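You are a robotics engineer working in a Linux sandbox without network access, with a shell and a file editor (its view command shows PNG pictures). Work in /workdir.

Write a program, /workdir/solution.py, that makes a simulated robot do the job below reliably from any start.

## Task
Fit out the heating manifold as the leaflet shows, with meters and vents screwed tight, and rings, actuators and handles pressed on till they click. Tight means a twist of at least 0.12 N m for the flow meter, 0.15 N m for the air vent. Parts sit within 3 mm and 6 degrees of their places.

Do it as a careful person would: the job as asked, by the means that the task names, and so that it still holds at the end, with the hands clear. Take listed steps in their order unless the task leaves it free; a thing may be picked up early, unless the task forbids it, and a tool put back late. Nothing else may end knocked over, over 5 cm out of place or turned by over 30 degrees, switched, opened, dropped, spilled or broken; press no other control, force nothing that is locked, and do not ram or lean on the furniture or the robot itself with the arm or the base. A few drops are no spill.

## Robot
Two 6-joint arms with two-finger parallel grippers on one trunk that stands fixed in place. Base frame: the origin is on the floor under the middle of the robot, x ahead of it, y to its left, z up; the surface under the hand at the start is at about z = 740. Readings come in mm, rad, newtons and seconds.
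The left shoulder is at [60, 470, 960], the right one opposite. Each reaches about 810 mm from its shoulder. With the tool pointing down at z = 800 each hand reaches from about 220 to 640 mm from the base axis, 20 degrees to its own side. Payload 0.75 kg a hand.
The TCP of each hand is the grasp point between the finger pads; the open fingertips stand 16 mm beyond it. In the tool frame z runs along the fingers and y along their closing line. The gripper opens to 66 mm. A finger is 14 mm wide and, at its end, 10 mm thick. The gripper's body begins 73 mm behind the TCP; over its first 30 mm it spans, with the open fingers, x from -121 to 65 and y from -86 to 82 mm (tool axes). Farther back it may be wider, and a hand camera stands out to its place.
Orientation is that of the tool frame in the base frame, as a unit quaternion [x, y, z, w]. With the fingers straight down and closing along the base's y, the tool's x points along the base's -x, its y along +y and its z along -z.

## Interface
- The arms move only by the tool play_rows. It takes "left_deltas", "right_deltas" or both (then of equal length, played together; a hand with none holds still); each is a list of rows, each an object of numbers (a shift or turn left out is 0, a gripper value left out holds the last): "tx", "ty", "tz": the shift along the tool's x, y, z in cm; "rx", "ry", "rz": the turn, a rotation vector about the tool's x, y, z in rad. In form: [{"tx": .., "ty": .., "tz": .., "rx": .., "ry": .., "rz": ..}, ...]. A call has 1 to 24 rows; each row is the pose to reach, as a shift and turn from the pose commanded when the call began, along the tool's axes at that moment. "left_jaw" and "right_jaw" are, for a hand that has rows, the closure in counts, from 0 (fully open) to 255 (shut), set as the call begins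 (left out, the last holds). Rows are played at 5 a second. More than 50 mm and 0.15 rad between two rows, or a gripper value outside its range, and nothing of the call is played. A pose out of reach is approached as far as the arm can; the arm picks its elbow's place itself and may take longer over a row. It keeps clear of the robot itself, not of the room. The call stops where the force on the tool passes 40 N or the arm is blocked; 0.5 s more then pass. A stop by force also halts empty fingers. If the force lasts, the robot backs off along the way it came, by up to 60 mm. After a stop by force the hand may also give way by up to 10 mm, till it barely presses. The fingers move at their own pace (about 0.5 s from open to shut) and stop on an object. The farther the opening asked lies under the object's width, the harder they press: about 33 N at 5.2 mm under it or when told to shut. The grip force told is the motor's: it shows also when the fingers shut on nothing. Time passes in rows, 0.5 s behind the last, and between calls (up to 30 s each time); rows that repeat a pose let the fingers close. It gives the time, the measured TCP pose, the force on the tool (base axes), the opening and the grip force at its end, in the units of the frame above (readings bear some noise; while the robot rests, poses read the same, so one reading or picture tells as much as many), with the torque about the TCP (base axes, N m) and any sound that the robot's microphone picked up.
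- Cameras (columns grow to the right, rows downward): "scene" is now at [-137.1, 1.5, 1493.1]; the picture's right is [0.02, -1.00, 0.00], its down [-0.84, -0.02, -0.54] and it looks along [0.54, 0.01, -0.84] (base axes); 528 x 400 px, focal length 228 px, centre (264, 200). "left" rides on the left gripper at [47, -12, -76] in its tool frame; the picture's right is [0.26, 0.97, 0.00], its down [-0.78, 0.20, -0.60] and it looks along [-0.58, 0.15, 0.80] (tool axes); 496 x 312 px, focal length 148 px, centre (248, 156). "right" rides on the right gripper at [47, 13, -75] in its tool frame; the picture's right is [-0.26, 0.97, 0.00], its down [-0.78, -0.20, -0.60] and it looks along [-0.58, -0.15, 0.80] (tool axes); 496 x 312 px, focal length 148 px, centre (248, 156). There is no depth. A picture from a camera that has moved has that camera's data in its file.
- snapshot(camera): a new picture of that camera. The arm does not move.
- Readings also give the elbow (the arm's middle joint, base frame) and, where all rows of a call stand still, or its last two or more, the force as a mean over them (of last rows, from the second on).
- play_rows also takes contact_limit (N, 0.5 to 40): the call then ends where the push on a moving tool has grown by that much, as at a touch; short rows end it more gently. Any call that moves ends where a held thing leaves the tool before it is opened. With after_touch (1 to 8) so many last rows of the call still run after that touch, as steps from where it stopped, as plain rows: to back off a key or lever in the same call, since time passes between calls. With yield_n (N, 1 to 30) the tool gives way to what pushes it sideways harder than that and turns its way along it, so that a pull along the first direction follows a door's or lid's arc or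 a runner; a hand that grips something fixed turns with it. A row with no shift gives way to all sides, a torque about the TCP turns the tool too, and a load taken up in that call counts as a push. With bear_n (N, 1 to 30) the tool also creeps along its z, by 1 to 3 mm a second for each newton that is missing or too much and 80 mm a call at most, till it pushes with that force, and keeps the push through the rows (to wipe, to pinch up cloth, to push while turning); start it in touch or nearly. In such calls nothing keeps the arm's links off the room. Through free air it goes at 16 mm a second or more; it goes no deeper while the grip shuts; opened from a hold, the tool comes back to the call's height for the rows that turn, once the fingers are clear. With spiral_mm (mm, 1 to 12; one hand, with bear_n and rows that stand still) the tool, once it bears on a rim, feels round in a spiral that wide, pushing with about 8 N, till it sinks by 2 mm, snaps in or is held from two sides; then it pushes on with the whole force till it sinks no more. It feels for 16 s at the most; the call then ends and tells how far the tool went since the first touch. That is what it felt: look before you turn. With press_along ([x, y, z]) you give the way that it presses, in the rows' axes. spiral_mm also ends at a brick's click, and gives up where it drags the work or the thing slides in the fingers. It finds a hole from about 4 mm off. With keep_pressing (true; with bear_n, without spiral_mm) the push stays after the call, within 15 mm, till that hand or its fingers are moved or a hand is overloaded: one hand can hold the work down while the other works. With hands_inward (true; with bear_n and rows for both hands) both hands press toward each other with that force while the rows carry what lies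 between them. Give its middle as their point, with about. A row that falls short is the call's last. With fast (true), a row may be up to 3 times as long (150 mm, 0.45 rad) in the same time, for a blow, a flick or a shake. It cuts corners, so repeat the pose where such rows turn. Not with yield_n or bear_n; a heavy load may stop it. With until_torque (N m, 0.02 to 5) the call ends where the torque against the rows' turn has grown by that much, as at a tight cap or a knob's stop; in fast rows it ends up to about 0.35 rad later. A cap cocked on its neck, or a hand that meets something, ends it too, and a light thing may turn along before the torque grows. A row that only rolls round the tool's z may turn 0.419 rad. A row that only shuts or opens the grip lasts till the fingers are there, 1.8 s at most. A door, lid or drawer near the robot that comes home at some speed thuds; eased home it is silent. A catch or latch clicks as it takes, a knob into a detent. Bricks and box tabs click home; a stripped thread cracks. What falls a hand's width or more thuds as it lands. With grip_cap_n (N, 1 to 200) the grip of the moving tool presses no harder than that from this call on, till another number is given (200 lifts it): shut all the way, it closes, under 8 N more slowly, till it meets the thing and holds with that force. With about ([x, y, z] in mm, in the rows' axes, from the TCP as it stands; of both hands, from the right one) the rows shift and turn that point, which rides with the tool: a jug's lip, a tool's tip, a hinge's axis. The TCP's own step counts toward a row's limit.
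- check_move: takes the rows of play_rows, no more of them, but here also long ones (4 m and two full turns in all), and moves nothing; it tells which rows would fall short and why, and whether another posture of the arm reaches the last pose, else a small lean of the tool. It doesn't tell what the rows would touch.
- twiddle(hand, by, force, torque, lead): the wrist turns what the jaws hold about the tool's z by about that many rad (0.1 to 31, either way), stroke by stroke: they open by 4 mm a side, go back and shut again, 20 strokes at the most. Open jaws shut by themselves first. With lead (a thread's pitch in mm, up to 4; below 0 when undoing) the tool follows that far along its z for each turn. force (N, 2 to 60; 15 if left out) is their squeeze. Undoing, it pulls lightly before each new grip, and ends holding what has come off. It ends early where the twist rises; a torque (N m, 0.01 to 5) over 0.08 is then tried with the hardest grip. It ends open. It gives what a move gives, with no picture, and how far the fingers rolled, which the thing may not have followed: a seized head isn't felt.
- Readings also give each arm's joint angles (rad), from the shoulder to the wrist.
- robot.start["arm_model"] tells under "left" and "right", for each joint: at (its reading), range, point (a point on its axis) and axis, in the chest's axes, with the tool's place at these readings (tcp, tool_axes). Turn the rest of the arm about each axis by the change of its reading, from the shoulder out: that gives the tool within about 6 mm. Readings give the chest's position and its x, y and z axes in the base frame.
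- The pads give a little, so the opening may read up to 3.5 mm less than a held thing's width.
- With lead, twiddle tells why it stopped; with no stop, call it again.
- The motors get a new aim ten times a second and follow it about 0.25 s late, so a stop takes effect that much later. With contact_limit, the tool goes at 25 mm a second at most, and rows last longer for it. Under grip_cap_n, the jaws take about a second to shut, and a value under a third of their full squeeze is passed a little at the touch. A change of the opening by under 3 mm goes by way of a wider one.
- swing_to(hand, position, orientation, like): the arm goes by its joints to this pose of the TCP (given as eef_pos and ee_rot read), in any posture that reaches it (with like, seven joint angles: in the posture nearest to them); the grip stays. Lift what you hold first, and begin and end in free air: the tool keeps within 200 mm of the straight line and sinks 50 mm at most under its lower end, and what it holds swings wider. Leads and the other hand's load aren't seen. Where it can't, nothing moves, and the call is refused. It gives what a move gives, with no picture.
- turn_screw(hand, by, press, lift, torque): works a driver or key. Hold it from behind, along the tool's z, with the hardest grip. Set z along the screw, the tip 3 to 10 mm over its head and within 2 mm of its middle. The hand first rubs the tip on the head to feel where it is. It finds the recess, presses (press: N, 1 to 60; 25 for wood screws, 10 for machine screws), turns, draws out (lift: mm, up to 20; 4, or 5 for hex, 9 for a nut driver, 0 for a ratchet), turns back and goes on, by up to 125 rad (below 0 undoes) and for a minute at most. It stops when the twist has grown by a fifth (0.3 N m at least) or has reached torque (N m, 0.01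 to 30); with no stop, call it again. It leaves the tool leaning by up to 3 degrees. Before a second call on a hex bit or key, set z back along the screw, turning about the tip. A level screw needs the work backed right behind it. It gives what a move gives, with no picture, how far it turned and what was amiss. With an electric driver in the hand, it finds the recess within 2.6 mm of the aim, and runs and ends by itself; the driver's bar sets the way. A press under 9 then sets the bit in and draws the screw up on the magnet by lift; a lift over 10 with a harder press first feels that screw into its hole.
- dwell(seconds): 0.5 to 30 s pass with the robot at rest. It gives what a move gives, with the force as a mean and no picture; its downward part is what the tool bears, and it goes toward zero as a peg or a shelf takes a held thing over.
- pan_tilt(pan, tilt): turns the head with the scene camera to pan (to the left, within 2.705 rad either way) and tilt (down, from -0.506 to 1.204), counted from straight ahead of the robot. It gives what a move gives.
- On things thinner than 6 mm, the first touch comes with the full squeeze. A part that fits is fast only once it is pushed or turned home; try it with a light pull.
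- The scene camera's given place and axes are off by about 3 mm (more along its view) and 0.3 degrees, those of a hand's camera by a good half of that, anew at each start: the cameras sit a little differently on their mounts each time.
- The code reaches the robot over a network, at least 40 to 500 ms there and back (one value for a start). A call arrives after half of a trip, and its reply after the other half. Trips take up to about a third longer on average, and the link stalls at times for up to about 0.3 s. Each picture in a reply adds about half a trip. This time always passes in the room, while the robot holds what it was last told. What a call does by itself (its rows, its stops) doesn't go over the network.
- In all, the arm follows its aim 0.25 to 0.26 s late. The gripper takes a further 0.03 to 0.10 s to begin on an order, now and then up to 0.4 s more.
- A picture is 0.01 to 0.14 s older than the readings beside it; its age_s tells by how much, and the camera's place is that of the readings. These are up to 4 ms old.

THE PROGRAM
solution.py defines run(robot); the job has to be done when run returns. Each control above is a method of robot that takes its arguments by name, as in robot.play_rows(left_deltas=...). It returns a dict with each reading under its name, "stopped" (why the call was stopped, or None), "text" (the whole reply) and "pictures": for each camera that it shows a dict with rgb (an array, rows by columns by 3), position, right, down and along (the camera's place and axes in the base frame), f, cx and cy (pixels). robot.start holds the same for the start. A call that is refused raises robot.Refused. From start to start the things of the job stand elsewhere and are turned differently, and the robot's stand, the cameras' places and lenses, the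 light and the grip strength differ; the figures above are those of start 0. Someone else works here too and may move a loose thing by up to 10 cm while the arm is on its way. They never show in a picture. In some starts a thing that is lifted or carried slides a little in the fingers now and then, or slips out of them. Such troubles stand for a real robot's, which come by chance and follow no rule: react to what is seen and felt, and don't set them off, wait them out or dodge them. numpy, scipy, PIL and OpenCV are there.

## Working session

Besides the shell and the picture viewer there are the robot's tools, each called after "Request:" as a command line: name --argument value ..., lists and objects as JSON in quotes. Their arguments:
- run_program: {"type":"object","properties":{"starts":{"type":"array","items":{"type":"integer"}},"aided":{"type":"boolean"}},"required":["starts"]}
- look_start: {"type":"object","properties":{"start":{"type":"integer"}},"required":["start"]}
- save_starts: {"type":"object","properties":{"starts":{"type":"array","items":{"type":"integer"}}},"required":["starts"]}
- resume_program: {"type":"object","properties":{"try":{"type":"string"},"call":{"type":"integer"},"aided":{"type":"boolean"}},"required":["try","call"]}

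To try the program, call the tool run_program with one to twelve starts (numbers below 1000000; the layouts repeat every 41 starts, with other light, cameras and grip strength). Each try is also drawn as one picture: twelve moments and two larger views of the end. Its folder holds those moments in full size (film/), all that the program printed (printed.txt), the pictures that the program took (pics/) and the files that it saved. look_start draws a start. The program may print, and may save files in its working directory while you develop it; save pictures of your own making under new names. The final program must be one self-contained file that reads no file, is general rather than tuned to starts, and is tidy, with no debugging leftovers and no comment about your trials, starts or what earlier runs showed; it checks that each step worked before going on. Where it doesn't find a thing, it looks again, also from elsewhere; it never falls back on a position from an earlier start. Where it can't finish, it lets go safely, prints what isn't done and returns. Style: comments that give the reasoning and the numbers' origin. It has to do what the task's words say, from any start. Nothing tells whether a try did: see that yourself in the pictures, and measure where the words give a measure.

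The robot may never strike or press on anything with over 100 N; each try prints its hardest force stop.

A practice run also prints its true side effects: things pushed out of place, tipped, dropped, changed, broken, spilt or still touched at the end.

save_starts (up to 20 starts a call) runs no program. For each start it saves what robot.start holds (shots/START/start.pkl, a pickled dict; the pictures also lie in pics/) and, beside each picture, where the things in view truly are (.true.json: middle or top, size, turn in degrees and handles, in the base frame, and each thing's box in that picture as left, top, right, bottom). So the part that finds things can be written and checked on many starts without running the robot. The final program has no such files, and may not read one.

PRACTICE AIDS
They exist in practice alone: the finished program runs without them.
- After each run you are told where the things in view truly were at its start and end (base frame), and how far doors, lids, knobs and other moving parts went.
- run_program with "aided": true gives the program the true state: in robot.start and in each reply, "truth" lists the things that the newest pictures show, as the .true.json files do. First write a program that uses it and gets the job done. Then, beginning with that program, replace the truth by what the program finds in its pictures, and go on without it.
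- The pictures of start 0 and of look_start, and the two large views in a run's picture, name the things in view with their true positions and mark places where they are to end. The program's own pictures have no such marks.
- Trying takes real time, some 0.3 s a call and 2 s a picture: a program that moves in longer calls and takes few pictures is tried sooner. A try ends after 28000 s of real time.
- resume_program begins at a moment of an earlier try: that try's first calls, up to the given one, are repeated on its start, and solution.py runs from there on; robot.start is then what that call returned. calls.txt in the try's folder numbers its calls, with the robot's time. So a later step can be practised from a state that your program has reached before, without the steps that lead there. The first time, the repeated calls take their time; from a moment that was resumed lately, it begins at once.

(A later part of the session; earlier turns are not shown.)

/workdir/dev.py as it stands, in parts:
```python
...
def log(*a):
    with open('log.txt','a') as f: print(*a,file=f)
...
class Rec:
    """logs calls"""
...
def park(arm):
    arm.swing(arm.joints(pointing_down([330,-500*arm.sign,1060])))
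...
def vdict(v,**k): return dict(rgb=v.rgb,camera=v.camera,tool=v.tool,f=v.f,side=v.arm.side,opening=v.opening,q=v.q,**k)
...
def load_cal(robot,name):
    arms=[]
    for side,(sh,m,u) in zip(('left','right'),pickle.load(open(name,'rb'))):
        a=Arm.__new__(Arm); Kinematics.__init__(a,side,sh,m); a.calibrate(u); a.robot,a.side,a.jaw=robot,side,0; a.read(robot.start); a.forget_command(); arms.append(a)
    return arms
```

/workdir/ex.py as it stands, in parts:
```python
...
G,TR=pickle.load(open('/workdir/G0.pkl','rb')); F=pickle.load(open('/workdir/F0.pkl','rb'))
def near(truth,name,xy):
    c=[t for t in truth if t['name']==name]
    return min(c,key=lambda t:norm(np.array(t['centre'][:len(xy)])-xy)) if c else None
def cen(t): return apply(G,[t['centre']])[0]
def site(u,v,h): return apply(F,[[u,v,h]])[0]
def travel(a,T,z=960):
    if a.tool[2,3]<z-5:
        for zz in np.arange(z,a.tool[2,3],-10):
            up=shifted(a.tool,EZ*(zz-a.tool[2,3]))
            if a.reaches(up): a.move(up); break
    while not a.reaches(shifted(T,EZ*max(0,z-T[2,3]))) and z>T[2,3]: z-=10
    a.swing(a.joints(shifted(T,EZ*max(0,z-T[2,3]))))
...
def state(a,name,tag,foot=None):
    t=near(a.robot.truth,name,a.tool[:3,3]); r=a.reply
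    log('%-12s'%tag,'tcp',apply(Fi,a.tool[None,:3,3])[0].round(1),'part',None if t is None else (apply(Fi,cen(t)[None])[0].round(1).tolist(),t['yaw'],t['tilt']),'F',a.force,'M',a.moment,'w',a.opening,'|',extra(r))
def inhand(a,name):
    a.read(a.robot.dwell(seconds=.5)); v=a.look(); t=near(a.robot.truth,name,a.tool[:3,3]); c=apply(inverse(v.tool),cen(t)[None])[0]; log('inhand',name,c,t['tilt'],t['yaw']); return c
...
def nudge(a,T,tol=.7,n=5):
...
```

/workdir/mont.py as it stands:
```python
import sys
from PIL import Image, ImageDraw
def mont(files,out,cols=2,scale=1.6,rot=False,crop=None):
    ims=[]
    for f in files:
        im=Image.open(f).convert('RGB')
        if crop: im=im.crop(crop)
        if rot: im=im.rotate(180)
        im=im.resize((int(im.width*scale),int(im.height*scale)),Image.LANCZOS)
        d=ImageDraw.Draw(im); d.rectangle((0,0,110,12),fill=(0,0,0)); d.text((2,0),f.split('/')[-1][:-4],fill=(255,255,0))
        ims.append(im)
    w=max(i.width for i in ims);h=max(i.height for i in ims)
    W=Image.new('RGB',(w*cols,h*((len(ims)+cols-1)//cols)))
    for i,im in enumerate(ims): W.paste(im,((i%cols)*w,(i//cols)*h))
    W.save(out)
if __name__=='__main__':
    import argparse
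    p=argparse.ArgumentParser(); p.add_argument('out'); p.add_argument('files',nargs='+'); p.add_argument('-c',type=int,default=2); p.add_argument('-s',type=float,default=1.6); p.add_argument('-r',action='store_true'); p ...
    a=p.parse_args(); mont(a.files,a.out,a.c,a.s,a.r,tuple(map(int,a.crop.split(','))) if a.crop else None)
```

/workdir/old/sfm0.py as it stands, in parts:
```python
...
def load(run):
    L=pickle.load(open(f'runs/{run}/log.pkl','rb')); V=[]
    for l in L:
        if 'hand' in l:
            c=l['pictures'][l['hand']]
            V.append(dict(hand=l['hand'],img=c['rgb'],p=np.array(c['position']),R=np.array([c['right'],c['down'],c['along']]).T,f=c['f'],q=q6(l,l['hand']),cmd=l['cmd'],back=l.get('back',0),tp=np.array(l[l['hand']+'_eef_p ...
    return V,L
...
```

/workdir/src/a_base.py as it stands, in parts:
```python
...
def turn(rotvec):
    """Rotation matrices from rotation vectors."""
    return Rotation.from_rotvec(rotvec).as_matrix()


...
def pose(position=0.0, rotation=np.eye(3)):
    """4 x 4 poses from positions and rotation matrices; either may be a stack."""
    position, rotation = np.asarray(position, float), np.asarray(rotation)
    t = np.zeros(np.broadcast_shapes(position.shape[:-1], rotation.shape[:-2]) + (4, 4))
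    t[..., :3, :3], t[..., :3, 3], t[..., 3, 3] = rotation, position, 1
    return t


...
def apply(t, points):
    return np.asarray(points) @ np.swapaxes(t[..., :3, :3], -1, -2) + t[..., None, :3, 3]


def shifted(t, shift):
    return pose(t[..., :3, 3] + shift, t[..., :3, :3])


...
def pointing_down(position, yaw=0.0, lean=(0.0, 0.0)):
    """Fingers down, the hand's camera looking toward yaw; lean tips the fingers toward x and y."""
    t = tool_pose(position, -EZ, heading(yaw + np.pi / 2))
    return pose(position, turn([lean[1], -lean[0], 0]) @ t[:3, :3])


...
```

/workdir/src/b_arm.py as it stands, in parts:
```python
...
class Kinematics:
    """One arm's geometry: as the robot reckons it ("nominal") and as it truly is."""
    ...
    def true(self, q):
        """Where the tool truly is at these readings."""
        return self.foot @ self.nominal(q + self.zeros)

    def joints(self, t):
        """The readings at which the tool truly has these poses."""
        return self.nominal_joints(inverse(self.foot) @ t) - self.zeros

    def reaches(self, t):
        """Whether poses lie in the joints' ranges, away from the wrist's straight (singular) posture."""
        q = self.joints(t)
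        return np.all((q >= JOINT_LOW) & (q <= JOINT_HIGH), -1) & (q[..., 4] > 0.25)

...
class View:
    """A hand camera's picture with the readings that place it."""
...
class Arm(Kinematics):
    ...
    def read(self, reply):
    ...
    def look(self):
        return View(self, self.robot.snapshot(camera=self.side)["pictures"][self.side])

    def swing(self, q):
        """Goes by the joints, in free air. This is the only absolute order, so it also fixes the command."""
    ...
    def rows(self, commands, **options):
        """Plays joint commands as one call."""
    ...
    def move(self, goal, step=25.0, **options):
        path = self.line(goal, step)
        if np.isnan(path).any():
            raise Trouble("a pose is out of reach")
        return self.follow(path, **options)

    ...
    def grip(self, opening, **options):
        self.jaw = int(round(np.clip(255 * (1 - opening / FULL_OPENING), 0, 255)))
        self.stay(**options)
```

```bash
cd /workdir; cat > solution.py <<'E'
import sys; sys.path.insert(0,'/workdir')
from ex import *
import traceback
def run(robot):
    robot=Rec(robot); L,R=load_cal(robot,'/workdir/runs/007_start0/cal.pkl'); out=[]
    L.swing(L.joints(pointing_down([330,600,1060],1.0,(0,.9)))); L.look(); U=F[:3,0]
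    def man(): t=near(robot.truth,'heating manifold',(0,0)); log('manifold',t and (t['centre'],t['yaw'],t['tilt']))
    def roll(a,w,n,**k):
        c=np.tile(R.command,(n,1)); c[:,5]+=a*np.arange(1,n+1)/n; c0=R.command.copy(); q0=R.q.copy(); R.rows(c,**k)
        if R.reply['stopped']: R.command=c0; R.command[5]=R.q[5]; R.command_known=True
    def vent():
        n='air vent'; T=pointing_down(site(100,-48,150),0); R.jaw=90; travel(R,T,980); R.look(); R.move(T,step=15); nudge(R,T); state(R,n,'at'); man()
        roll(-1.2,0,9)
        for i in range(14):
            R.grip(0); t0=R.reply['clock']; q0=R.q[5]; roll(2.4,0,18,until_torque=.12); st=R.reply['stopped']; state(R,n,'turn %.2f %.1fs'%(R.q[5]-q0,R.reply['clock']-t0))
            if st: break
            R.grip(39); roll(-2.4,0,18); T=shifted(T,-EZ*.4)
        for i in range(14):
            roll(.04,0,1); state(R,n,'q %.3f'%R.q[5])
        R.grip(40); state(R,n,'open'); R.move(shifted(R.tool,EZ*60)); man()
    def fit(n,s,R0):
        travel(R,pose(s-U*40,R0),970); c=inhand(R,n)
        T=pose(s-U*16-R0@c,R0); R.move(T,step=15); nudge(R,T); state(R,n,'before'); out.append(vdict(R.look(),tag='capfront'))
        for d in (10,14,18,22,26,30,34):
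            R.move(shifted(T,U*d),step=3); state(R,n,'push %d'%d); man()
            if 'heard' in R.reply['text']: break
        R.swing(R.q); R.grip(54); R.move(shifted(R.tool,EZ*70)); out.append(vdict(R.look(),tag='cap')); state(R,n,'clear')
    def cap1():
        n='inlet cap'; p=cen(near(TR,n,(423,-175))); p[2]=759
        # big camera below at 35 degrees, then small camera below at 55
        def lean(p,az,th): return pose(p,turn([0,0,az])@turn([0,-th,0])@pointing_down([0,0,0])[:3,:3])
        T=lean(p+[-4,0,0],0,52*DEG); R.jaw=30; travel(R,T,900); R.look(); R.move(shifted(T,EZ*20)); R.move(T,step=5); nudge(R,T); R.grip(0); state(R,n,'grip'); R.move(shifted(R.tool,EZ*100)); c=inhand(R,n); man()
        R0=lean([0,0,0],1.57,-38*DEG)[:3,:3]; T=pose(np.array([310,-260,759])-R0@c,R0)
        travel(R,T,900); R.move(shifted(T,EZ*10)); R.move(T,step=3); state(R,n,'laid'); R.grip(56); state(R,n,'open'); R.move(shifted(R.tool,EZ*70)); out.append(vdict(R.look(),tag='laid'))
        for i in range(3): R.read(robot.dwell(seconds=3)); state(R,n,'wait')
        log('CALL',robot.n); t=near(robot.truth,n,(310,-260)); T=pointing_down(cen(t)+EZ*6,1.57); travel(R,T,880); R.move(T,step=10); nudge(R,T); R.grip(0); R.move(shifted(R.tool,EZ*100))
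        out.append(vdict(R.look(),tag='held'))
    for fn in (vent,cap1):
        try: log('==',fn.__name__); fn()
        except Exception: log(traceback.format_exc()[-400:]); break
    pickle.dump(out,open('views.pkl','wb'))
E
```

```text
(no output)
```

Request:
resume_program --try "016_start0" --call 327 --aided true

```text
start 0: the program ran to its end; ended at 795 s after 94 calls; force stops 4, the hardest at 51 N; side effects: none; picture: runs/017_start0/film.png
truly, at the start (base frame, mm): valve insert middle [364.0, 105.0, 769.0], turned 51.0 degrees; valve insert middle [621.0, 183.0, 755.0], turned -154.0 degrees; valve insert middle [571.0, 57.0, 769.0], turned -51.0 degrees; dial thermometer middle [499.0, 139.0, 771.0], turned 95.0 degrees; inlet cap middle [296.0, 119.0, 750.0], turned 94.0 degrees; dial thermometer middle [309.0, -33.0, 757.0], turned 104.0 degrees; inlet cap middle [423.0, -175.0, 750.0], turned 18.0 degrees; flow meter middle [359.0, 55.0, 790.0], turned 101.0 degrees; lock ring middle [403.0, 259.0, 746.0], turned -105.0 degrees; valve actuator middle [559.0, 140.0, 780.0], turned 136.0 degrees; flow meter middle [438.0, 90.0, 790.0], turned 116.0 degrees; lock ring middle [336.0, 255.0, 746.0], turned -111.0 degrees; valve actuator middle [501.0, 274.0, 766.0], turned 127.0 degrees; flow meter middle [537.0, -48.0, 790.0], turned -70.0 degrees; lock ring middle [541.0, -151.0, 746.0], turned 156.0 degrees; valve actuator middle [643.0, 130.0, 766.0], turned -13.0 degrees
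truly, at the end (base frame, mm): valve insert middle [621.0, 183.0, 755.0], turned -154.0 degrees; valve insert middle [571.0, 57.0, 769.0], turned -51.0 degrees; dial thermometer middle [499.0, 139.0, 771.0], turned 95.0 degrees; inlet cap middle [296.0, 119.0, 750.0], turned 94.0 degrees; dial thermometer middle [500.0, -293.0, 858.0], turned -165.0 degrees; inlet cap middle [427.0, -167.0, 750.0], turned 16.0 degrees; flow meter middle [501.0, -393.0, 876.0], turned 93.0 degrees; lock ring middle [403.0, 259.0, 746.0], turned -105.0 degrees; valve actuator middle [559.0, 140.0, 780.0], turned 136.0 degrees; flow meter middle [438.0, 90.0, 790.0], turned 116.0 degrees; lock ring middle [336.0, 255.0, 746.0], turned -111.0 degrees; flow meter middle [537.0, -48.0, 790.0], turned -70.0 degrees; lock ring middle [501.0, -393.0, 868.0], turned 57.0 degrees; valve actuator middle [643.0, 130.0, 766.0], turned -13.0 degrees; air vent middle [329.0, 197.0, 787.0], turned -59.0 degrees; red wing handle middle [320.0, 44.0, 764.0], turned 86.0 degrees
truly, parts that move: brown site box back wall turns from 90 (shut) to 0 (open) degrees: -0 at the start, -0 to -0 on the way, -0 at the end; brown site box left front ear turns from 90 (shut) to 0 (open) degrees: -0 at the start, -0 to -0 on the way, -0 at the end; brown site box left outer wall turns from 90 (shut) to 0 (open) degrees: 0 at the start, 0 to 0 on the way, 0 at the end; brown site box left wall top turns from 90 (shut) to 0 (open) degrees: 0 at the start, 0 to 0 on the way, 0 at the end; brown site box lid turns from 90 (shut) to 0 (open) degrees: -0 at the start, -0 to -0 on the way, -0 at the end; brown site box left back ear turns from 90 (shut) to 0 (open) degrees: 0 at the start, 0 to 0 on the way, 0 at the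 end; brown site box left inner wall turns from 90 (shut) to 0 (open) degrees: 0 at the start, 0 to 0 on the way, 0 at the end; brown site box left lid wing turns from 90 (shut) to 0 (open) degrees: 0 at the start, 0 to 0 on the way, 0 at the end
```

```bash
cd /workdir; tail -2 runs/016_start0/calls.txt; d=$(ls -d runs/* | tail -1); grep -v nudge $d/log.txt | cut -c1-300 | sed 's/the commanded pose is now the measured one/CMD=MEAS/; s/the right tool went since the first touch/went/'
```

```text
326 582.2 s snapshot
327 583.8 s swing_to
== vent
at           tcp [ 99.4 -47.8 150.9] part ([99.4, -48.5, 118.0], 129.0, 0) F [ 0.5 -0.1 -0.7] M [-0.01  0.    0.03] w 43.0 | 
manifold ([452.0, -360.0, 801.0], -90.0, 0)
turn 2.38 5.7s tcp [ 99.7 -46.8 152.7] part ([99.4, -48.5, 118.0], -7.0, 0) F [-0.1 -0.5  0.7] M [-0.06  0.32  0.05] w 29.9 | 
turn 2.38 5.4s tcp [101. -46. 154.] part ([99.4, -47.5, 117.0], -144.0, 0) F [-0.8 -1.6 -0.1] M [-0.16  0.29  0.04] w 29.8 | 
turn 2.39 5.8s tcp [101.  -46.  154.1] part ([99.4, -47.5, 116.0], 80.0, 0) F [-0.2 -2.2 -0.3] M [-0.19  0.32  0.09] w 29.8 | 
turn 2.39 6.1s tcp [101.3 -45.8 154.2] part ([99.4, -47.5, 116.0], -57.0, 0) F [-0.7 -3.  -0.3] M [-0.16  0.28  0.01] w 30.0 | 
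turn 2.38 5.8s tcp [101.2 -45.5 154.6] part ([100.4, -47.5, 115.0], 166.0, 0) F [-1.6 -1.4 -0.4] M [-0.15  0.3   0.06] w 30.0 | 
turn 2.38 5.0s tcp [100.5 -45.9 154.4] part ([100.4, -47.5, 115.0], 23.0, 0) F [-2.6 -1.5  0.7] M [-0.05  0.07  0.08] w 29.6 | 
turn 2.38 7.0s tcp [101.5 -45.7 154.8] part ([100.4, -47.5, 114.0], -113.0, 0) F [-2.7 -1.4  0.6] M [-0.06  0.11  0.06] w 29.6 | 
turn 2.38 6.1s tcp [103.4 -44.8 156.4] part ([100.4, -47.5, 114.0], 132.0, 0) F [-2.3 -2.2  1.9] M [-0.1   0.04  0.16] w 8.1 | 
turn 2.38 7.8s tcp [103.4 -44.8 156.4] part ([100.4, -47.5, 114.0], 132.0, 0) F [-2.9 -1.9  1.3] M [-0.07  0.04  0.17] w 8.2 | 
turn 2.39 7.7s tcp [103.8 -44.6 156.3] part ([100.4, -46.5, 114.0], 132.0, 0) F [-2.  -1.3  1.8] M [-0.08  0.03  0.14] w 7.9 | 
turn 2.39 8.1s tcp [103.5 -44.5 156.3] part ([100.4, -46.5, 114.0], 132.0, 0) F [-1.4 -2.   3.2] M [-0.07  0.06  0.13] w 7.9 | 
turn 2.38 8.2s tcp [101.7 -45.1 156.2] part ([100.4, -46.5, 114.0], 132.0, 0) F [-2.7 -3.   0.7] M [-0.07  0.02  0.13] w 8.2 | 
turn 2.39 8.1s tcp [102.2 -44.9 156.3] part ([100.4, -46.5, 114.0], 132.0, 0) F [-1.6 -0.9 -0.5] M [-0.13  0.03  0.14] w 8.1 | 
turn 2.39 7.9s tcp [102.8 -44.6 156.5] part ([100.4, -46.5, 114.0], 132.0, 0) F [-1.7 -2.6  2.1] M [-0.06  0.06  0.15] w 7.8 | 
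q -1.199     tcp [100.  -43.9 156.4] part ([100.4, -46.5, 114.0], 132.0, 0) F [-0.8  0.1 -0.5] M [-0.02 -0.02  0.04] w 39.1 | 
q -1.155     tcp [100.  -43.9 156.4] part ([100.4, -46.5, 114.0], 132.0, 0) F [ 0.6 -0.4 -0.3] M [-0.03  0.01  0.05] w 39.1 | 
q -1.112     tcp [100.  -43.9 156.4] part ([100.4, -46.5, 114.0], 132.0, 0) F [ 0.  -0.1 -0.6] M [0.01 0.   0.01] w 39.1 | 
q -1.073     tcp [ 99.9 -43.6 156.4] part ([100.4, -46.5, 114.0], 132.0, 0) F [-1.1 -0.4  0.2] M [0.   0.04 0.01] w 39.1 | 
q -1.034     tcp [ 99.9 -43.6 156.4] part ([100.4, -46.5, 114.0], 132.0, 0) F [-0.6 -0.1  0.6] M [-0.03 -0.02  0.05] w 39.1 | 
q -0.997     tcp [ 99.8 -43.6 156.4] part ([100.4, -46.5, 114.0], 132.0, 0) F [0.1 0.2 0.7] M [-0.01 -0.02  0.  ] w 39.1 | 
q -0.955     tcp [ 99.8 -43.5 156.4] part ([100.4, -46.5, 114.0], 132.0, 0) F [-1.3 -0.9 -0.5] M [-0.01 -0.02  0.02] w 39.1 | 
q -0.914     tcp [ 99.9 -43.5 156.4] part ([100.4, -46.5, 114.0], 132.0, 0) F [-0.9 -0.2  0.1] M [-0.01  0.    0.05] w 39.1 | 
q -0.879     tcp [ 99.7 -43.6 156.4] part ([100.4, -46.5, 114.0], 132.0, 0) F [ 0.5 -0.2  0.2] M [0.04 0.   0.04] w 39.1 | 
q -0.834     tcp [ 99.7 -43.6 156.4] part ([100.4, -46.5, 114.0], 132.0, 0) F [ 1.6 -0.2  0.4] M [0.   0.01 0.03] w 39.1 | 
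q -0.798     tcp [ 99.6 -43.6 156.3] part ([100.4, -46.5, 114.0], 132.0, 0) F [-0.3 -0.2  0. ] M [-0.03  0.04  0.01] w 39.1 | 
q -0.756     tcp [ 99.6 -43.6 156.3] part ([100.4, -46.5, 114.0], 132.0, 0) F [ 0.2 -0.1 -0.3] M [0.02 0.02 0.01] w 39.1 | 
q -0.716     tcp [ 99.5 -43.6 156.3] part ([100.4, -46.5, 114.0], 132.0, 0) F [0.8 0.7 0. ] M [0.01 0.01 0.02] w 39.1 | 
q -0.677     tcp [ 99.5 -43.7 156.3] part ([100.4, -46.5, 114.0], 132.0, 0) F [ 0.4 -0.1  0.3] M [ 0.   -0.02  0.06] w 39.1 | 
open         tcp [ 99.5 -43.7 156.3] part ([100.4, -46.5, 114.0], 132.0, 0) F [-0.7  0.   0.5] M [ 0.01 -0.02  0.02] w 40.0 | 
manifold ([453.0, -361.0, 801.0], -89.0, 0)
== cap1
grip         tcp [-256.5  -36.4   69.6] part None F [ 0.7 -0.8 -1.1] M [ 0.01 -0.02  0.  ] w 0.2 | stops so far: 4, the hardest at 51 N
; c=apply(inverse(v.tool),cen(t)[None])[0]; log('inhand',name,c,t['tilt'],t['yaw']); return c
                                                                                                                    ~~~^^^
  File "/workdir/ex.py", line 6, in cen
    def cen(t): return apply(G,[t['centre']])[0]
                                ~^^^^^^^^^^
TypeError: 'NoneType' object is not subscriptable
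```

```bash
cd /workdir; tail -14 runs/017_start0/calls.log | sed 's/\[[^]]*\] \(\[[^]]*\]\) \[[^]]*\]/\1/' | cut -c1-330; python - <<'E'
from mont import mont
import glob
mont(sorted(glob.glob('runs/017_start0/film/*'))[-2:],'v/a.png',2,1.5)
E
```

```text
81 778.8 swing_to {'hand': 'right'} 60.4 40.0 [424.5, -181.5, 900.3] [0.7, 1.7, 0.8] 
82 None snapshot {'camera': 'right'}
83 780.9 play_rows {'right_deltas': 5, 'right_jaw': 30} 60.4 55.8 [424.1, -144.3, 812.1] [2.1, 11.9, 18.8] 
84 783.9 play_rows {'right_deltas': 13, 'right_jaw': 30} 60.4 58.3 [423.8, -142.4, 813.2] [-5.7, -2.3, 6.7] stops so far: 1, the hardest at 42 N stopped in row 12 (right hand): the force on the tool passed its limit at 42 N (the readings are from after the stop); the commanded pose is now the measured one
85 785.2 play_rows {'right_deltas': 2, 'right_jaw': 30} 60.4 58.4 [423.8, -142.0, 813.1] [-4.6, -1.6, 6.2] stops so far: 2, the hardest at 48 N stopped in row 2 (right hand): the force on the tool passed its limit at 48 N (the readings are from after the stop); the commanded pose is now the measured one
86 786.4 play_rows {'right_deltas': 2, 'right_jaw': 30} 60.4 57.9 [424.2, -141.7, 812.3] [-12.5, -2.0, 32.0] stops so far: 2, the hardest at 48 N
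87 787.6 play_rows {'right_deltas': 2, 'right_jaw': 30} 60.4 58.4 [423.8, -141.8, 813.2] [-5.9, -2.8, 7.1] stops so far: 3, the hardest at 49 N stopped in row 2 (right hand): the force on the tool passed its limit at 49 N (the readings are from after the stop); the commanded pose is now the measured one
88 788.8 play_rows {'right_deltas': 2, 'right_jaw': 30} 60.4 58.0 [424.2, -141.1, 812.2] [-12.2, -2.5, 32.6] stops so far: 3, the hardest at 49 N
89 789.9 play_rows {'right_deltas': 2, 'right_jaw': 30} 60.4 58.6 [423.7, -141.2, 812.8] [-5.9, -2.7, 5.9] stops so far: 4, the hardest at 51 N stopped in row 2 (right hand): the force on the tool passed its limit at 51 N (the readings are from after the stop); the commanded pose is now the measured one
90 791.3 play_rows {'right_deltas': 1, 'right_jaw': 255} 60.4 0.2 [423.1, -140.1, 812.0] [0.7, -0.8, -1.1] stops so far: 4, the hardest at 51 N
91 792.2 swing_to {'hand': 'right'} 60.4 0.2 [423.0, -140.3, 811.9] [-0.1, 0.9, -0.6] stops so far: 4, the hardest at 51 N
92 793.8 play_rows {'right_deltas': 4, 'right_jaw': 255} 60.4 0.2 [423.2, -140.9, 912.2] [0.8, -0.7, -2.2] stops so far: 4, the hardest at 51 N
93 795.0 dwell {'seconds': 0.5} 60.4 0.2 [423.2, -140.9, 913.1] [-0.1, 0.8, -1.2] stops so far: 4, the hardest at 51 N
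94 None snapshot {'camera': 'right'}
```

View /workdir/v/a.png

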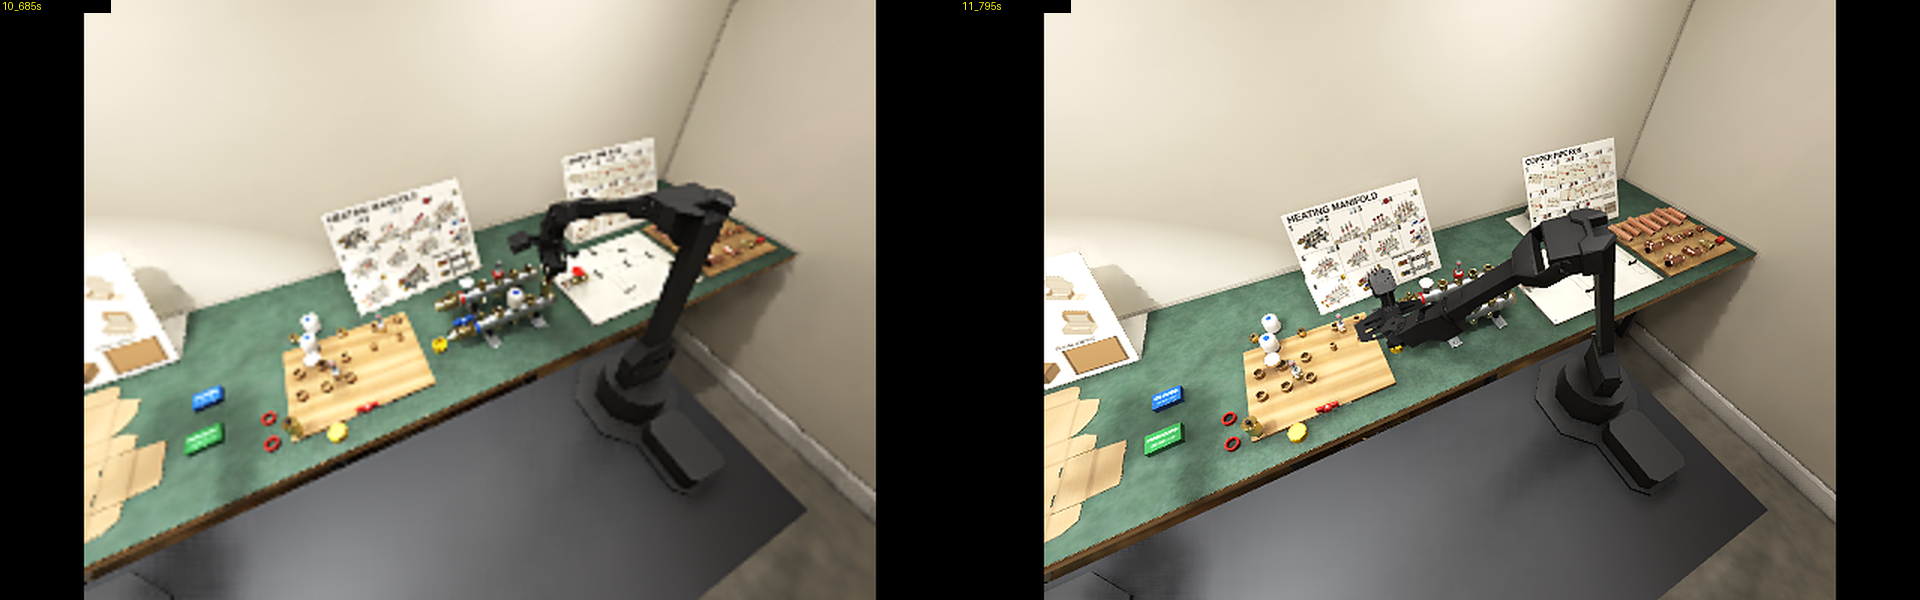

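```bash
cd /workdir; mkdir -p data; cat > collect.py <<'E'
from dev import *
def box_points(lo,hi,step):
    ax=[np.linspace(a,b,max(2,int(np.ceil((b-a)/step))+1)) for a,b in zip(lo,hi)]
    g=np.stack(np.meshgrid(*ax,indexing='ij'),-1).reshape(-1,3)
    return g[((g==lo)|(g==hi)).any(1)]
HAND=np.vstack([box_points(np.array(a,float),np.array(b,float),30) for a,b in (((-9,-45,0),(9,45,16)),((-29,-60,-73),(29,60,-40)),((-35,-86,-103),(22,86,-73)),((20,-25,-92),(65,25,-68)),((-121,-24,-140),(-35,24,-92)),((-35,-35,-225),(35,35,-100)))])
def clear(a,q):
    p=apply(a.true(q),HAND); x,y,z=np.moveaxis(p,-1,0)
    floor=np.where((y<-150)&(x>340)&(x<570),880,845); floor=np.where((x>610)&(y<80),np.maximum(floor,850+(x-610)*2.0),floor); floor=np.where(x<210,880,floor)
    floor=np.where((x>610)&(y>480),np.maximum(floor,850+(x-610)*2.0),floor)
    return (z>floor).all(-1)
def sample(a,rng,n,zr,tilt,yr=None):
    out=[]
    while len(out)<n:
        p=np.array([rng.uniform(280,680),rng.uniform(*(yr or ((-520,120) if a.sign>0 else (-80,440)))),rng.uniform(*zr)])
        az=np.arctan2(p[1]-a.shoulder[1],p[0]-60); t=rng.uniform(*tilt); b=rng.uniform(0,2*np.pi)
        T=pointing_down(p,az+rng.uniform(-2.8,2.8),(t*np.cos(b),t*np.sin(b)))
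        if a.reaches(T):
            q=a.joints(T); hit=p+T[:3,2]*(p[2]-740)/-T[2,2]
            if clear(a,q) and abs(q[3])<1.6 and 270<hit[0]<720 and -560<hit[1]<460: out.append(q)
    return out
def tour(q0,qs):
    qs=list(qs); out=[]
    while qs:
        i=int(np.argmin([np.abs((q-q0)*[2,2,2,1,1,.7]).max() for q in qs])); q0=qs.pop(i); out.append(q0)
    return out
def blind(a):
    a.swing(a.joints(pointing_down([300,-640*a.sign,1080],-1.3*a.sign,(-.1,-.7*a.sign)))); a.look()
def record(a,tag,prev):
    pic=a.robot.snapshot(camera=a.side)['pictures'][a.side]; v=View(a,pic)
    return dict(png=cv2.imencode('.png',v.rgb)[1],f=v.f,q=v.q,prev=prev,command=a.command.copy(),side=a.side,opening=a.opening,tag=tag,truth=a.robot.truth)
def run(robot):
    t0=time.time(); robot=Rec(robot); first=robot.truth; start=int(os.getcwd().split('start')[-1]); rng=np.random.default_rng(start)
    robot.pan_tilt(pan=2.5,tilt=0.0); robot.snapshot(camera='scene')
    arms=[Arm(robot,'left'),Arm(robot,'right')]; out=[]
    for a in arms: park(a)
    blind(arms[1])
    for a in arms:
        park(a)
        for tag,qs in (('survey',sample(a,rng,16,(940,1000),(0,.6))),('near',sample(a,rng,22,(862,900),(0,.3))+sample(a,rng,16,(862,930),(.3,.95))+(sample(a,rng,12,(897,930),(0,.5),(-500,-180)) if a.sign>0 else []))):
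            for q in tour(a.q,qs):
                if not clear(a,np.linspace(a.q,q,12)).all():
                    up=a.q.copy(); up[1]-=.25; a.swing(up); up=q.copy(); up[1]-=.25; a.swing(up)
                try: prev=a.q; a.swing(q)
                except (Trouble,robot.Refused) as e: log(e); continue
                if tag=='near' and rng.random()<.5: a.grip(rng.choice([8,13,14,19,22,29,30,37,38,45,55,66]))
                else: a.read(robot.dwell(seconds=.5))
                out.append(record(a,tag,prev))
        up=a.q.copy(); up[1]-=.3; a.swing(up); park(a); blind(a)
    pickle.dump(dict(start=start,first=first,arms=[(a.shoulder,a.mount) for a in arms],views=out),open('/workdir/data/A%d.pkl'%start,'wb')); log('time',time.time()-t0)
E
cat > solution.py <<'E'
import sys; sys.path.insert(0,'/workdir')
from collect import run
E
python - <<'E'
from collect import *
for side,(sh,m,u) in zip(('left','right'),pickle.load(open('runs/007_start0/cal.pkl','rb'))):
    a=Kinematics(side,sh,m); rng=np.random.default_rng(0); t=time.time(); q=sample(a,rng,16,(862,930),(.3,.95)); print(time.time()-t,a.joints(pointing_down([300,-640*a.sign,1080],-1.3*a.sign,(-.1,-.7*a.sign))))
E
```

```text
0.021604061126708984 [-0.16 -0.32  1.99 -0.71  1.48  1.21]
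0.026671171188354492 [-0.16 -0.32  1.99 -0.71  1.48  1.21]
```

Request:
run_program --starts '[100,101,102,103,104,105]' --aided true

```text
start 100: the program ran to its end; ended at 485 s after 412 calls; force stops 0; side effects: none; picture: runs/018_start100/film.png
truly, at the start (base frame, mm): valve insert middle [320.0, 230.0, 769.0], turned 111.0 degrees; valve insert middle [371.0, 305.0, 755.0], turned -70.0 degrees; valve insert middle [252.0, 34.0, 755.0], turned 8.0 degrees; dial thermometer middle [371.0, 65.0, 771.0], turned 114.0 degrees; inlet cap middle [492.0, 292.0, 750.0], turned 115.0 degrees; dial thermometer middle [389.0, -83.0, 757.0], turned 168.0 degrees; inlet cap middle [279.0, -107.0, 750.0], turned -101.0 degrees; flow meter middle [248.0, 221.0, 776.0], turned -3.0 degrees; lock ring middle [533.0, 71.0, 760.0], turned 111.0 degrees; valve actuator middle [567.0, 155.0, 766.0], turned -25.0 degrees; flow meter middle [446.0, -1.0, 764.0], turned 54.0 degrees; lock ring middle [309.0, 275.0, 754.0], turned -24.0 degrees; valve actuator middle [498.0, 206.0, 780.0], turned 65.0 degrees; flow meter middle [299.0, 329.0, 776.0], turned -9.0 degrees; lock ring middle [308.0, -25.0, 760.0], turned 106.0 degrees; valve actuator middle [385.0, -17.0, 780.0], turned 164.0 degrees
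truly, at the end (base frame, mm): brown site box front wall middle [271.0, 730.0, 741.0], turned to 0.0 degrees (shut 90.0, open 0.0); brown site box middle [354.0, 730.0, 741.0], turned -90.0 degrees; brown site box back wall middle [437.0, 730.0, 741.0], turned to -0.0 degrees (shut 90.0, open 0.0); brown site box left front ear middle [273.0, 848.0, 741.0], turned to -0.0 degrees (shut 90.0, open 0.0); brown site box left outer wall middle [354.0, 853.0, 741.0], turned to 0.0 degrees (shut 90.0, open 0.0); brown site box lid middle [519.0, 730.0, 741.0], turned to -0.0 degrees (shut 90.0, open 0.0); brown site box left wall top middle [354.0, 882.0, 741.0], turned to 0.0 degrees (shut 90.0, open 0.0); brown site box left back ear middle [435.0, 848.0, 741.0], turned to 0.0 degrees (shut 90.0, open 0.0); brown site box left inner wall middle [354.0, 911.0, 741.0], turned to 0.0 degrees (shut 90.0, open 0.0)
truly, parts that move: brown site box right inner wall turns from 90 (shut) to 0 (open) degrees: 0 at the start, 0 to 0 on the way, 0 at the end; brown site box right wall top turns from 90 (shut) to 0 (open) degrees: 0 at the start, 0 to 0 on the way, 0 at the end; brown site box right back ear turns from 90 (shut) to 0 (open) degrees: 0 at the start, 0 to 0 on the way, 0 at the end; brown site box right lid wing turns from 90 (shut) to 0 (open) degrees: 0 at the start, 0 to 0 on the way, 0 at the end; brown site box right outer wall turns from 90 (shut) to 0 (open) degrees: 0 at the start, 0 to 0 on the way, 0 at the end; brown site box right front ear turns from 90 (shut) to 0 (open) degrees: -0 at the start, -0 to -0 on the way, -0 at the end; brown site box lid turns from 90 (shut) to 0 (open) degrees: -0 at the start, -0 to -0 on the way, -0 at the end; brown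 site box back wall turns from 90 (shut) to 0 (open) degrees: -0 at the start, -0 to -0 on the way, -0 at the end

start 101: the program ran to its end; ended at 380 s after 400 calls; force stops 0; side effects: none; picture: runs/018_start101/film.png
truly, at the start (base frame, mm): valve insert middle [384.0, -32.0, 769.0], turned 131.0 degrees; valve insert middle [283.0, 245.0, 769.0], turned -45.0 degrees; valve insert middle [490.0, 305.0, 755.0], turned 91.0 degrees; dial thermometer middle [386.0, 122.0, 771.0], turned -122.0 degrees; inlet cap middle [452.0, -10.0, 764.0], turned -13.0 degrees; dial thermometer middle [469.0, 49.0, 771.0], turned -72.0 degrees; inlet cap middle [319.0, -109.0, 750.0], turned 39.0 degrees; flow meter middle [300.0, 178.0, 790.0], turned 105.0 degrees; lock ring middle [500.0, 231.0, 760.0], turned 179.0 degrees; valve actuator middle [382.0, 316.0, 766.0], turned -10.0 degrees; flow meter middle [605.0, 137.0, 776.0], turned -71.0 degrees; lock ring middle [585.0, 237.0, 746.0], turned -170.0 degrees; valve actuator middle [570.0, 205.0, 760.0], turned 86.0 degrees; flow meter middle [282.0, 104.0, 790.0], turned 98.0 degrees; lock ring middle [296.0, 314.0, 746.0], turned -65.0 degrees; valve actuator middle [438.0, -99.0, 766.0], turned 134.0 degrees
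truly, at the end (base frame, mm): brown site box front wall middle [271.0, 730.0, 741.0], turned to 0.0 degrees (shut 90.0, open 0.0); brown site box middle [354.0, 730.0, 741.0], turned -90.0 degrees; brown site box back wall middle [437.0, 730.0, 741.0], turned to -0.0 degrees (shut 90.0, open 0.0); brown site box left front ear middle [273.0, 848.0, 741.0], turned to -0.0 degrees (shut 90.0, open 0.0); brown site box left outer wall middle [354.0, 853.0, 741.0], turned to 0.0 degrees (shut 90.0, open 0.0); brown site box lid middle [519.0, 730.0, 741.0], turned to -0.0 degrees (shut 90.0, open 0.0); brown site box left wall top middle [354.0, 882.0, 741.0], turned to 0.0 degrees (shut 90.0, open 0.0); brown site box left back ear middle [435.0, 848.0, 741.0], turned to 0.0 degrees (shut 90.0, open 0.0); brown site box left inner wall middle [354.0, 911.0, 741.0], turned to 0.0 degrees (shut 90.0, open 0.0)
truly, parts that move: brown site box right inner wall turns from 90 (shut) to 0 (open) degrees: 0 at the start, 0 to 0 on the way, 0 at the end; brown site box right wall top turns from 90 (shut) to 0 (open) degrees: 0 at the start, 0 to 0 on the way, 0 at the end; brown site box right outer wall turns from 90 (shut) to 0 (open) degrees: 0 at the start, 0 to 0 on the way, 0 at the end; brown site box right back ear turns from 90 (shut) to 0 (open) degrees: 0 at the start, 0 to 0 on the way, 0 at the end; brown site box right front ear turns from 90 (shut) to 0 (open) degrees: -0 at the start, -0 to -0 on the way, -0 at the end; brown site box right lid wing turns from 90 (shut) to 0 (open) degrees: 0 at the start, 0 to 0 on the way, 0 at the end; brown site box back wall turns from 90 (shut) to 0 (open) degrees: -0 at the start, -0 to -0 on the way, -0 at the end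; brown site box lid turns from 90 (shut) to 0 (open) degrees: -0 at the start, -0 to -0 on the way, -0 at the end

start 102: the program ran to its end; ended at 366 s after 408 calls; force stops 0; side effects: none; picture: runs/018_start102/film.png
truly, at the start (base frame, mm): valve insert middle [501.0, 232.0, 755.0], turned -115.0 degrees; valve insert middle [300.0, 135.0, 755.0], turned 105.0 degrees; valve insert middle [300.0, 78.0, 755.0], turned -121.0 degrees; dial thermometer middle [639.0, 88.0, 757.0], turned -15.0 degrees; inlet cap middle [572.0, -145.0, 750.0], turned -152.0 degrees; dial thermometer middle [550.0, 172.0, 771.0], turned -10.0 degrees; inlet cap middle [414.0, -84.0, 764.0], turned -90.0 degrees; flow meter middle [305.0, -56.0, 776.0], turned 69.0 degrees; lock ring middle [604.0, 228.0, 746.0], turned 72.0 degrees; valve actuator middle [562.0, 2.0, 780.0], turned 114.0 degrees; flow meter middle [448.0, 279.0, 776.0], turned -159.0 degrees; lock ring middle [332.0, 265.0, 746.0], turned 175.0 degrees; valve actuator middle [371.0, -1.0, 780.0], turned 144.0 degrees; flow meter middle [458.0, 113.0, 790.0], turned -35.0 degrees; lock ring middle [564.0, 113.0, 760.0], turned 3.0 degrees; valve actuator middle [366.0, 137.0, 780.0], turned 101.0 degrees
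truly, at the end (base frame, mm): brown site box front wall middle [321.0, 680.0, 741.0], turned to 0.0 degrees (shut 90.0, open 0.0); brown site box middle [404.0, 680.0, 741.0], turned -90.0 degrees; brown site box left front ear middle [323.0, 798.0, 741.0], turned to -0.0 degrees (shut 90.0, open 0.0); brown site box left outer wall middle [404.0, 803.0, 741.0], turned to 0.0 degrees (shut 90.0, open 0.0); brown site box back wall middle [487.0, 680.0, 741.0], turned to -0.0 degrees (shut 90.0, open 0.0); brown site box left wall top middle [404.0, 832.0, 741.0], turned to 0.0 degrees (shut 90.0, open 0.0); brown site box left inner wall middle [404.0, 861.0, 741.0], turned to 0.0 degrees (shut 90.0, open 0.0); brown site box left back ear middle [485.0, 798.0, 741.0], turned to 0.0 degrees (shut 90.0, open 0.0); brown site box lid middle [569.0, 680.0, 741.0], turned to -0.0 degrees (shut 90.0, open 0.0)
truly, parts that move: brown site box right inner wall turns from 90 (shut) to 0 (open) degrees: 0 at the start, 0 to 0 on the way, 0 at the end; brown site box right lid wing turns from 90 (shut) to 0 (open) degrees: 0 at the start, 0 to 0 on the way, 0 at the end; brown site box tuck flap turns from 90 (shut) to 0 (open) degrees: -0 at the start, -0 to -0 on the way, -0 at the end; brown site box lid turns from 90 (shut) to 0 (open) degrees: -0 at the start, -0 to -0 on the way, -0 at the end; brown site box right wall top turns from 90 (shut) to 0 (open) degrees: 0 at the start, 0 to 0 on the way, 0 at the end; brown site box right back ear turns from 90 (shut) to 0 (open) degrees: 0 at the start, 0 to 0 on the way, 0 at the end; brown site box right outer wall turns from 90 (shut) to 0 (open) degrees: 0 at the start, 0 to 0 on the way, 0 at the end; brown site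 box right front ear turns from 90 (shut) to 0 (open) degrees: -0 at the start, -0 to -0 on the way, -0 at the end

start 103: the program ran to its end; ended at 433 s after 392 calls; force stops 0; side effects: none; picture: runs/018_start103/film.png
truly, at the start (base frame, mm): valve insert middle [516.0, 261.0, 769.0], turned 59.0 degrees; valve insert middle [370.0, 361.0, 755.0], turned 87.0 degrees; dial thermometer middle [351.0, -40.0, 757.0], turned -115.0 degrees; inlet cap middle [359.0, 287.0, 759.0], turned 90.0 degrees; dial thermometer middle [484.0, -44.0, 757.0], turned 57.0 degrees; inlet cap middle [456.0, 74.0, 764.0], turned -168.0 degrees; flow meter middle [470.0, 280.0, 792.0], turned 156.0 degrees; lock ring middle [601.0, 368.0, 746.0], turned 4.0 degrees; valve actuator middle [677.0, 227.0, 766.0], turned -51.0 degrees; flow meter middle [355.0, 87.0, 776.0], turned -130.0 degrees; lock ring middle [550.0, 193.0, 760.0], turned -109.0 degrees; valve actuator middle [414.0, 202.0, 780.0], turned -21.0 degrees; flow meter middle [449.0, 18.0, 790.0], turned -12.0 degrees; lock ring middle [508.0, 351.0, 746.0], turned -140.0 degrees; valve actuator middle [604.0, 133.0, 780.0], turned -90.0 degrees; air vent middle [684.0, 299.0, 773.0], turned -133.0 degrees
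truly, at the end (base frame, mm): brown site box front wall middle [371.0, 780.0, 741.0], turned to 0.0 degrees (shut 90.0, open 0.0); brown site box middle [454.0, 780.0, 741.0], turned -90.0 degrees; brown site box left front ear middle [373.0, 898.0, 741.0], turned to -0.0 degrees (shut 90.0, open 0.0); brown site box back wall middle [537.0, 780.0, 741.0], turned to -0.0 degrees (shut 90.0, open 0.0)
truly, parts that move: brown site box right inner wall turns from 90 (shut) to 0 (open) degrees: 0 at the start, 0 to 0 on the way, 0 at the end; brown site box right wall top turns from 90 (shut) to 0 (open) degrees: 0 at the start, 0 to 0 on the way, 0 at the end; brown site box right front ear turns from 90 (shut) to 0 (open) degrees: -0 at the start, -0 to -0 on the way, -0 at the end; brown site box right lid wing turns from 90 (shut) to 0 (open) degrees: 0 at the start, 0 to 0 on the way, 0 at the end; brown site box right outer wall turns from 90 (shut) to 0 (open) degrees: 0 at the start, 0 to 0 on the way, 0 at the end; brown site box right back ear turns from 90 (shut) to 0 (open) degrees: 0 at the start, 0 to 0 on the way, 0 at the end; brown site box back wall turns from 90 (shut) to 0 (open) degrees: -0 at the start, -0 to -0 on the way, -0 at the end; brown site box lid turns from 90 (shut) to 0 (open) degrees: -0 at the start, -0 to -0 on the way, -0 at the end

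start 104: the program ran to its end; ended at 530 s after 410 calls; force stops 0; side effects: none; picture: runs/018_start104/film.png
truly, at the start (base frame, mm): valve insert middle [295.0, 19.0, 755.0], turned 74.0 degrees; dial thermometer middle [401.0, 283.0, 757.0], turned -43.0 degrees; inlet cap middle [391.0, -52.0, 764.0], turned 86.0 degrees; dial thermometer middle [432.0, 64.0, 771.0], turned -157.0 degrees; inlet cap middle [308.0, -117.0, 750.0], turned -123.0 degrees; flow meter middle [505.0, 57.0, 790.0], turned 84.0 degrees; lock ring middle [324.0, 289.0, 746.0], turned 81.0 degrees; valve actuator middle [567.0, 228.0, 780.0], turned -3.0 degrees; flow meter middle [310.0, 116.0, 776.0], turned -112.0 degrees; lock ring middle [499.0, 285.0, 746.0], turned -58.0 degrees; valve actuator middle [638.0, 271.0, 766.0], turned 155.0 degrees; flow meter middle [486.0, -86.0, 776.0], turned 131.0 degrees; lock ring middle [627.0, 187.0, 746.0], turned -57.0 degrees; valve actuator middle [374.0, 77.0, 780.0], turned -95.0 degrees; air vent middle [555.0, 284.0, 773.0], turned 117.0 degrees; red wing handle middle [309.0, 200.0, 750.0], turned 95.0 degrees
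truly, at the end (base frame, mm): brown site box front wall middle [321.0, 730.0, 741.0], turned to 0.0 degrees (shut 90.0, open 0.0); brown site box middle [404.0, 730.0, 741.0], turned -90.0 degrees; brown site box left front ear middle [323.0, 848.0, 741.0], turned to -0.0 degrees (shut 90.0, open 0.0); brown site box back wall middle [487.0, 730.0, 741.0], turned to -0.0 degrees (shut 90.0, open 0.0); brown site box left outer wall middle [404.0, 853.0, 741.0], turned to 0.0 degrees (shut 90.0, open 0.0); brown site box left wall top middle [404.0, 882.0, 741.0], turned to 0.0 degrees (shut 90.0, open 0.0); brown site box left back ear middle [485.0, 848.0, 741.0], turned to 0.0 degrees (shut 90.0, open 0.0); brown site box lid middle [569.0, 730.0, 741.0], turned to -0.0 degrees (shut 90.0, open 0.0); brown site box left inner wall middle [404.0, 911.0, 741.0], turned to 0.0 degrees (shut 90.0, open 0.0)
truly, parts that move: brown site box right inner wall turns from 90 (shut) to 0 (open) degrees: 0 at the start, 0 to 0 on the way, 0 at the end; brown site box right wall top turns from 90 (shut) to 0 (open) degrees: 0 at the start, 0 to 0 on the way, 0 at the end; brown site box right outer wall turns from 90 (shut) to 0 (open) degrees: 0 at the start, 0 to 0 on the way, 0 at the end; brown site box right front ear turns from 90 (shut) to 0 (open) degrees: -0 at the start, -0 to -0 on the way, -0 at the end; brown site box right back ear turns from 90 (shut) to 0 (open) degrees: 0 at the start, 0 to 0 on the way, 0 at the end; brown site box right lid wing turns from 90 (shut) to 0 (open) degrees: 0 at the start, 0 to 0 on the way, 0 at the end; brown site box front wall turns from 90 (shut) to 0 (open) degrees: 0 at the start, 0 to 0 on the way, 0 at the end;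 brown site box back wall turns from 90 (shut) to 0 (open) degrees: -0 at the start, -0 to -0 on the way, -0 at the end

start 105: the program ran to its end; ended at 528 s after 400 calls; force stops 0; side effects: none; picture: runs/018_start105/film.png
truly, at the start (base frame, mm): valve insert middle [660.0, 279.0, 751.0], turned 120.0 degrees; valve insert middle [409.0, 7.0, 769.0], turned 165.0 degrees; valve insert middle [351.0, -55.0, 755.0], turned 60.0 degrees; dial thermometer middle [349.0, 95.0, 771.0], turned 95.0 degrees; inlet cap middle [489.0, 357.0, 750.0], turned 67.0 degrees; dial thermometer middle [474.0, 110.0, 766.0], turned 130.0 degrees; inlet cap middle [419.0, 343.0, 750.0], turned -50.0 degrees; flow meter middle [302.0, 222.0, 776.0], turned 80.0 degrees; lock ring middle [461.0, 273.0, 760.0], turned -54.0 degrees; valve actuator middle [571.0, 348.0, 766.0], turned 165.0 degrees; flow meter middle [353.0, 209.0, 790.0], turned -103.0 degrees; lock ring middle [312.0, 7.0, 755.0], turned 0.0 degrees; valve actuator middle [660.0, 244.0, 766.0], turned -104.0 degrees; flow meter middle [486.0, -5.0, 790.0], turned 169.0 degrees; lock ring middle [421.0, -65.0, 746.0], turned -78.0 degrees; valve actuator middle [631.0, 325.0, 766.0], turned 14.0 degrees
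truly, at the end (base frame, mm): brown site box front wall middle [321.0, 780.0, 741.0], turned to 0.0 degrees (shut 90.0, open 0.0); brown site box middle [404.0, 780.0, 741.0], turned -90.0 degrees; brown site box back wall middle [487.0, 780.0, 741.0], turned to -0.0 degrees (shut 90.0, open 0.0); brown site box left front ear middle [322.0, 898.0, 741.0], turned to -0.0 degrees (shut 90.0, open 0.0); brown site box left outer wall middle [404.0, 903.0, 741.0], turned to 0.0 degrees (shut 90.0, open 0.0)
truly, parts that move: brown site box right inner wall turns from 90 (shut) to 0 (open) degrees: 0 at the start, 0 to 0 on the way, 0 at the end; brown site box right wall top turns from 90 (shut) to 0 (open) degrees: 0 at the start, 0 to 0 on the way, 0 at the end; brown site box right front ear turns from 90 (shut) to 0 (open) degrees: -0 at the start, -0 to -0 on the way, -0 at the end; brown site box right outer wall turns from 90 (shut) to 0 (open) degrees: 0 at the start, 0 to 0 on the way, 0 at the end; brown site box right back ear turns from 90 (shut) to 0 (open) degrees: 0 at the start, 0 to 0 on the way, 0 at the end; brown site box right lid wing turns from 90 (shut) to 0 (open) degrees: 0 at the start, 0 to 0 on the way, 0 at the end; brown site box tuck flap turns from 90 (shut) to 0 (open) degrees: -0 at the start, -0 to -0 on the way, -0 at the end; brown site box front wall turns from 90 (shut) to 0 (open) degrees: 0 at the start, 0 to 0 on the way, 0 at the end
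```

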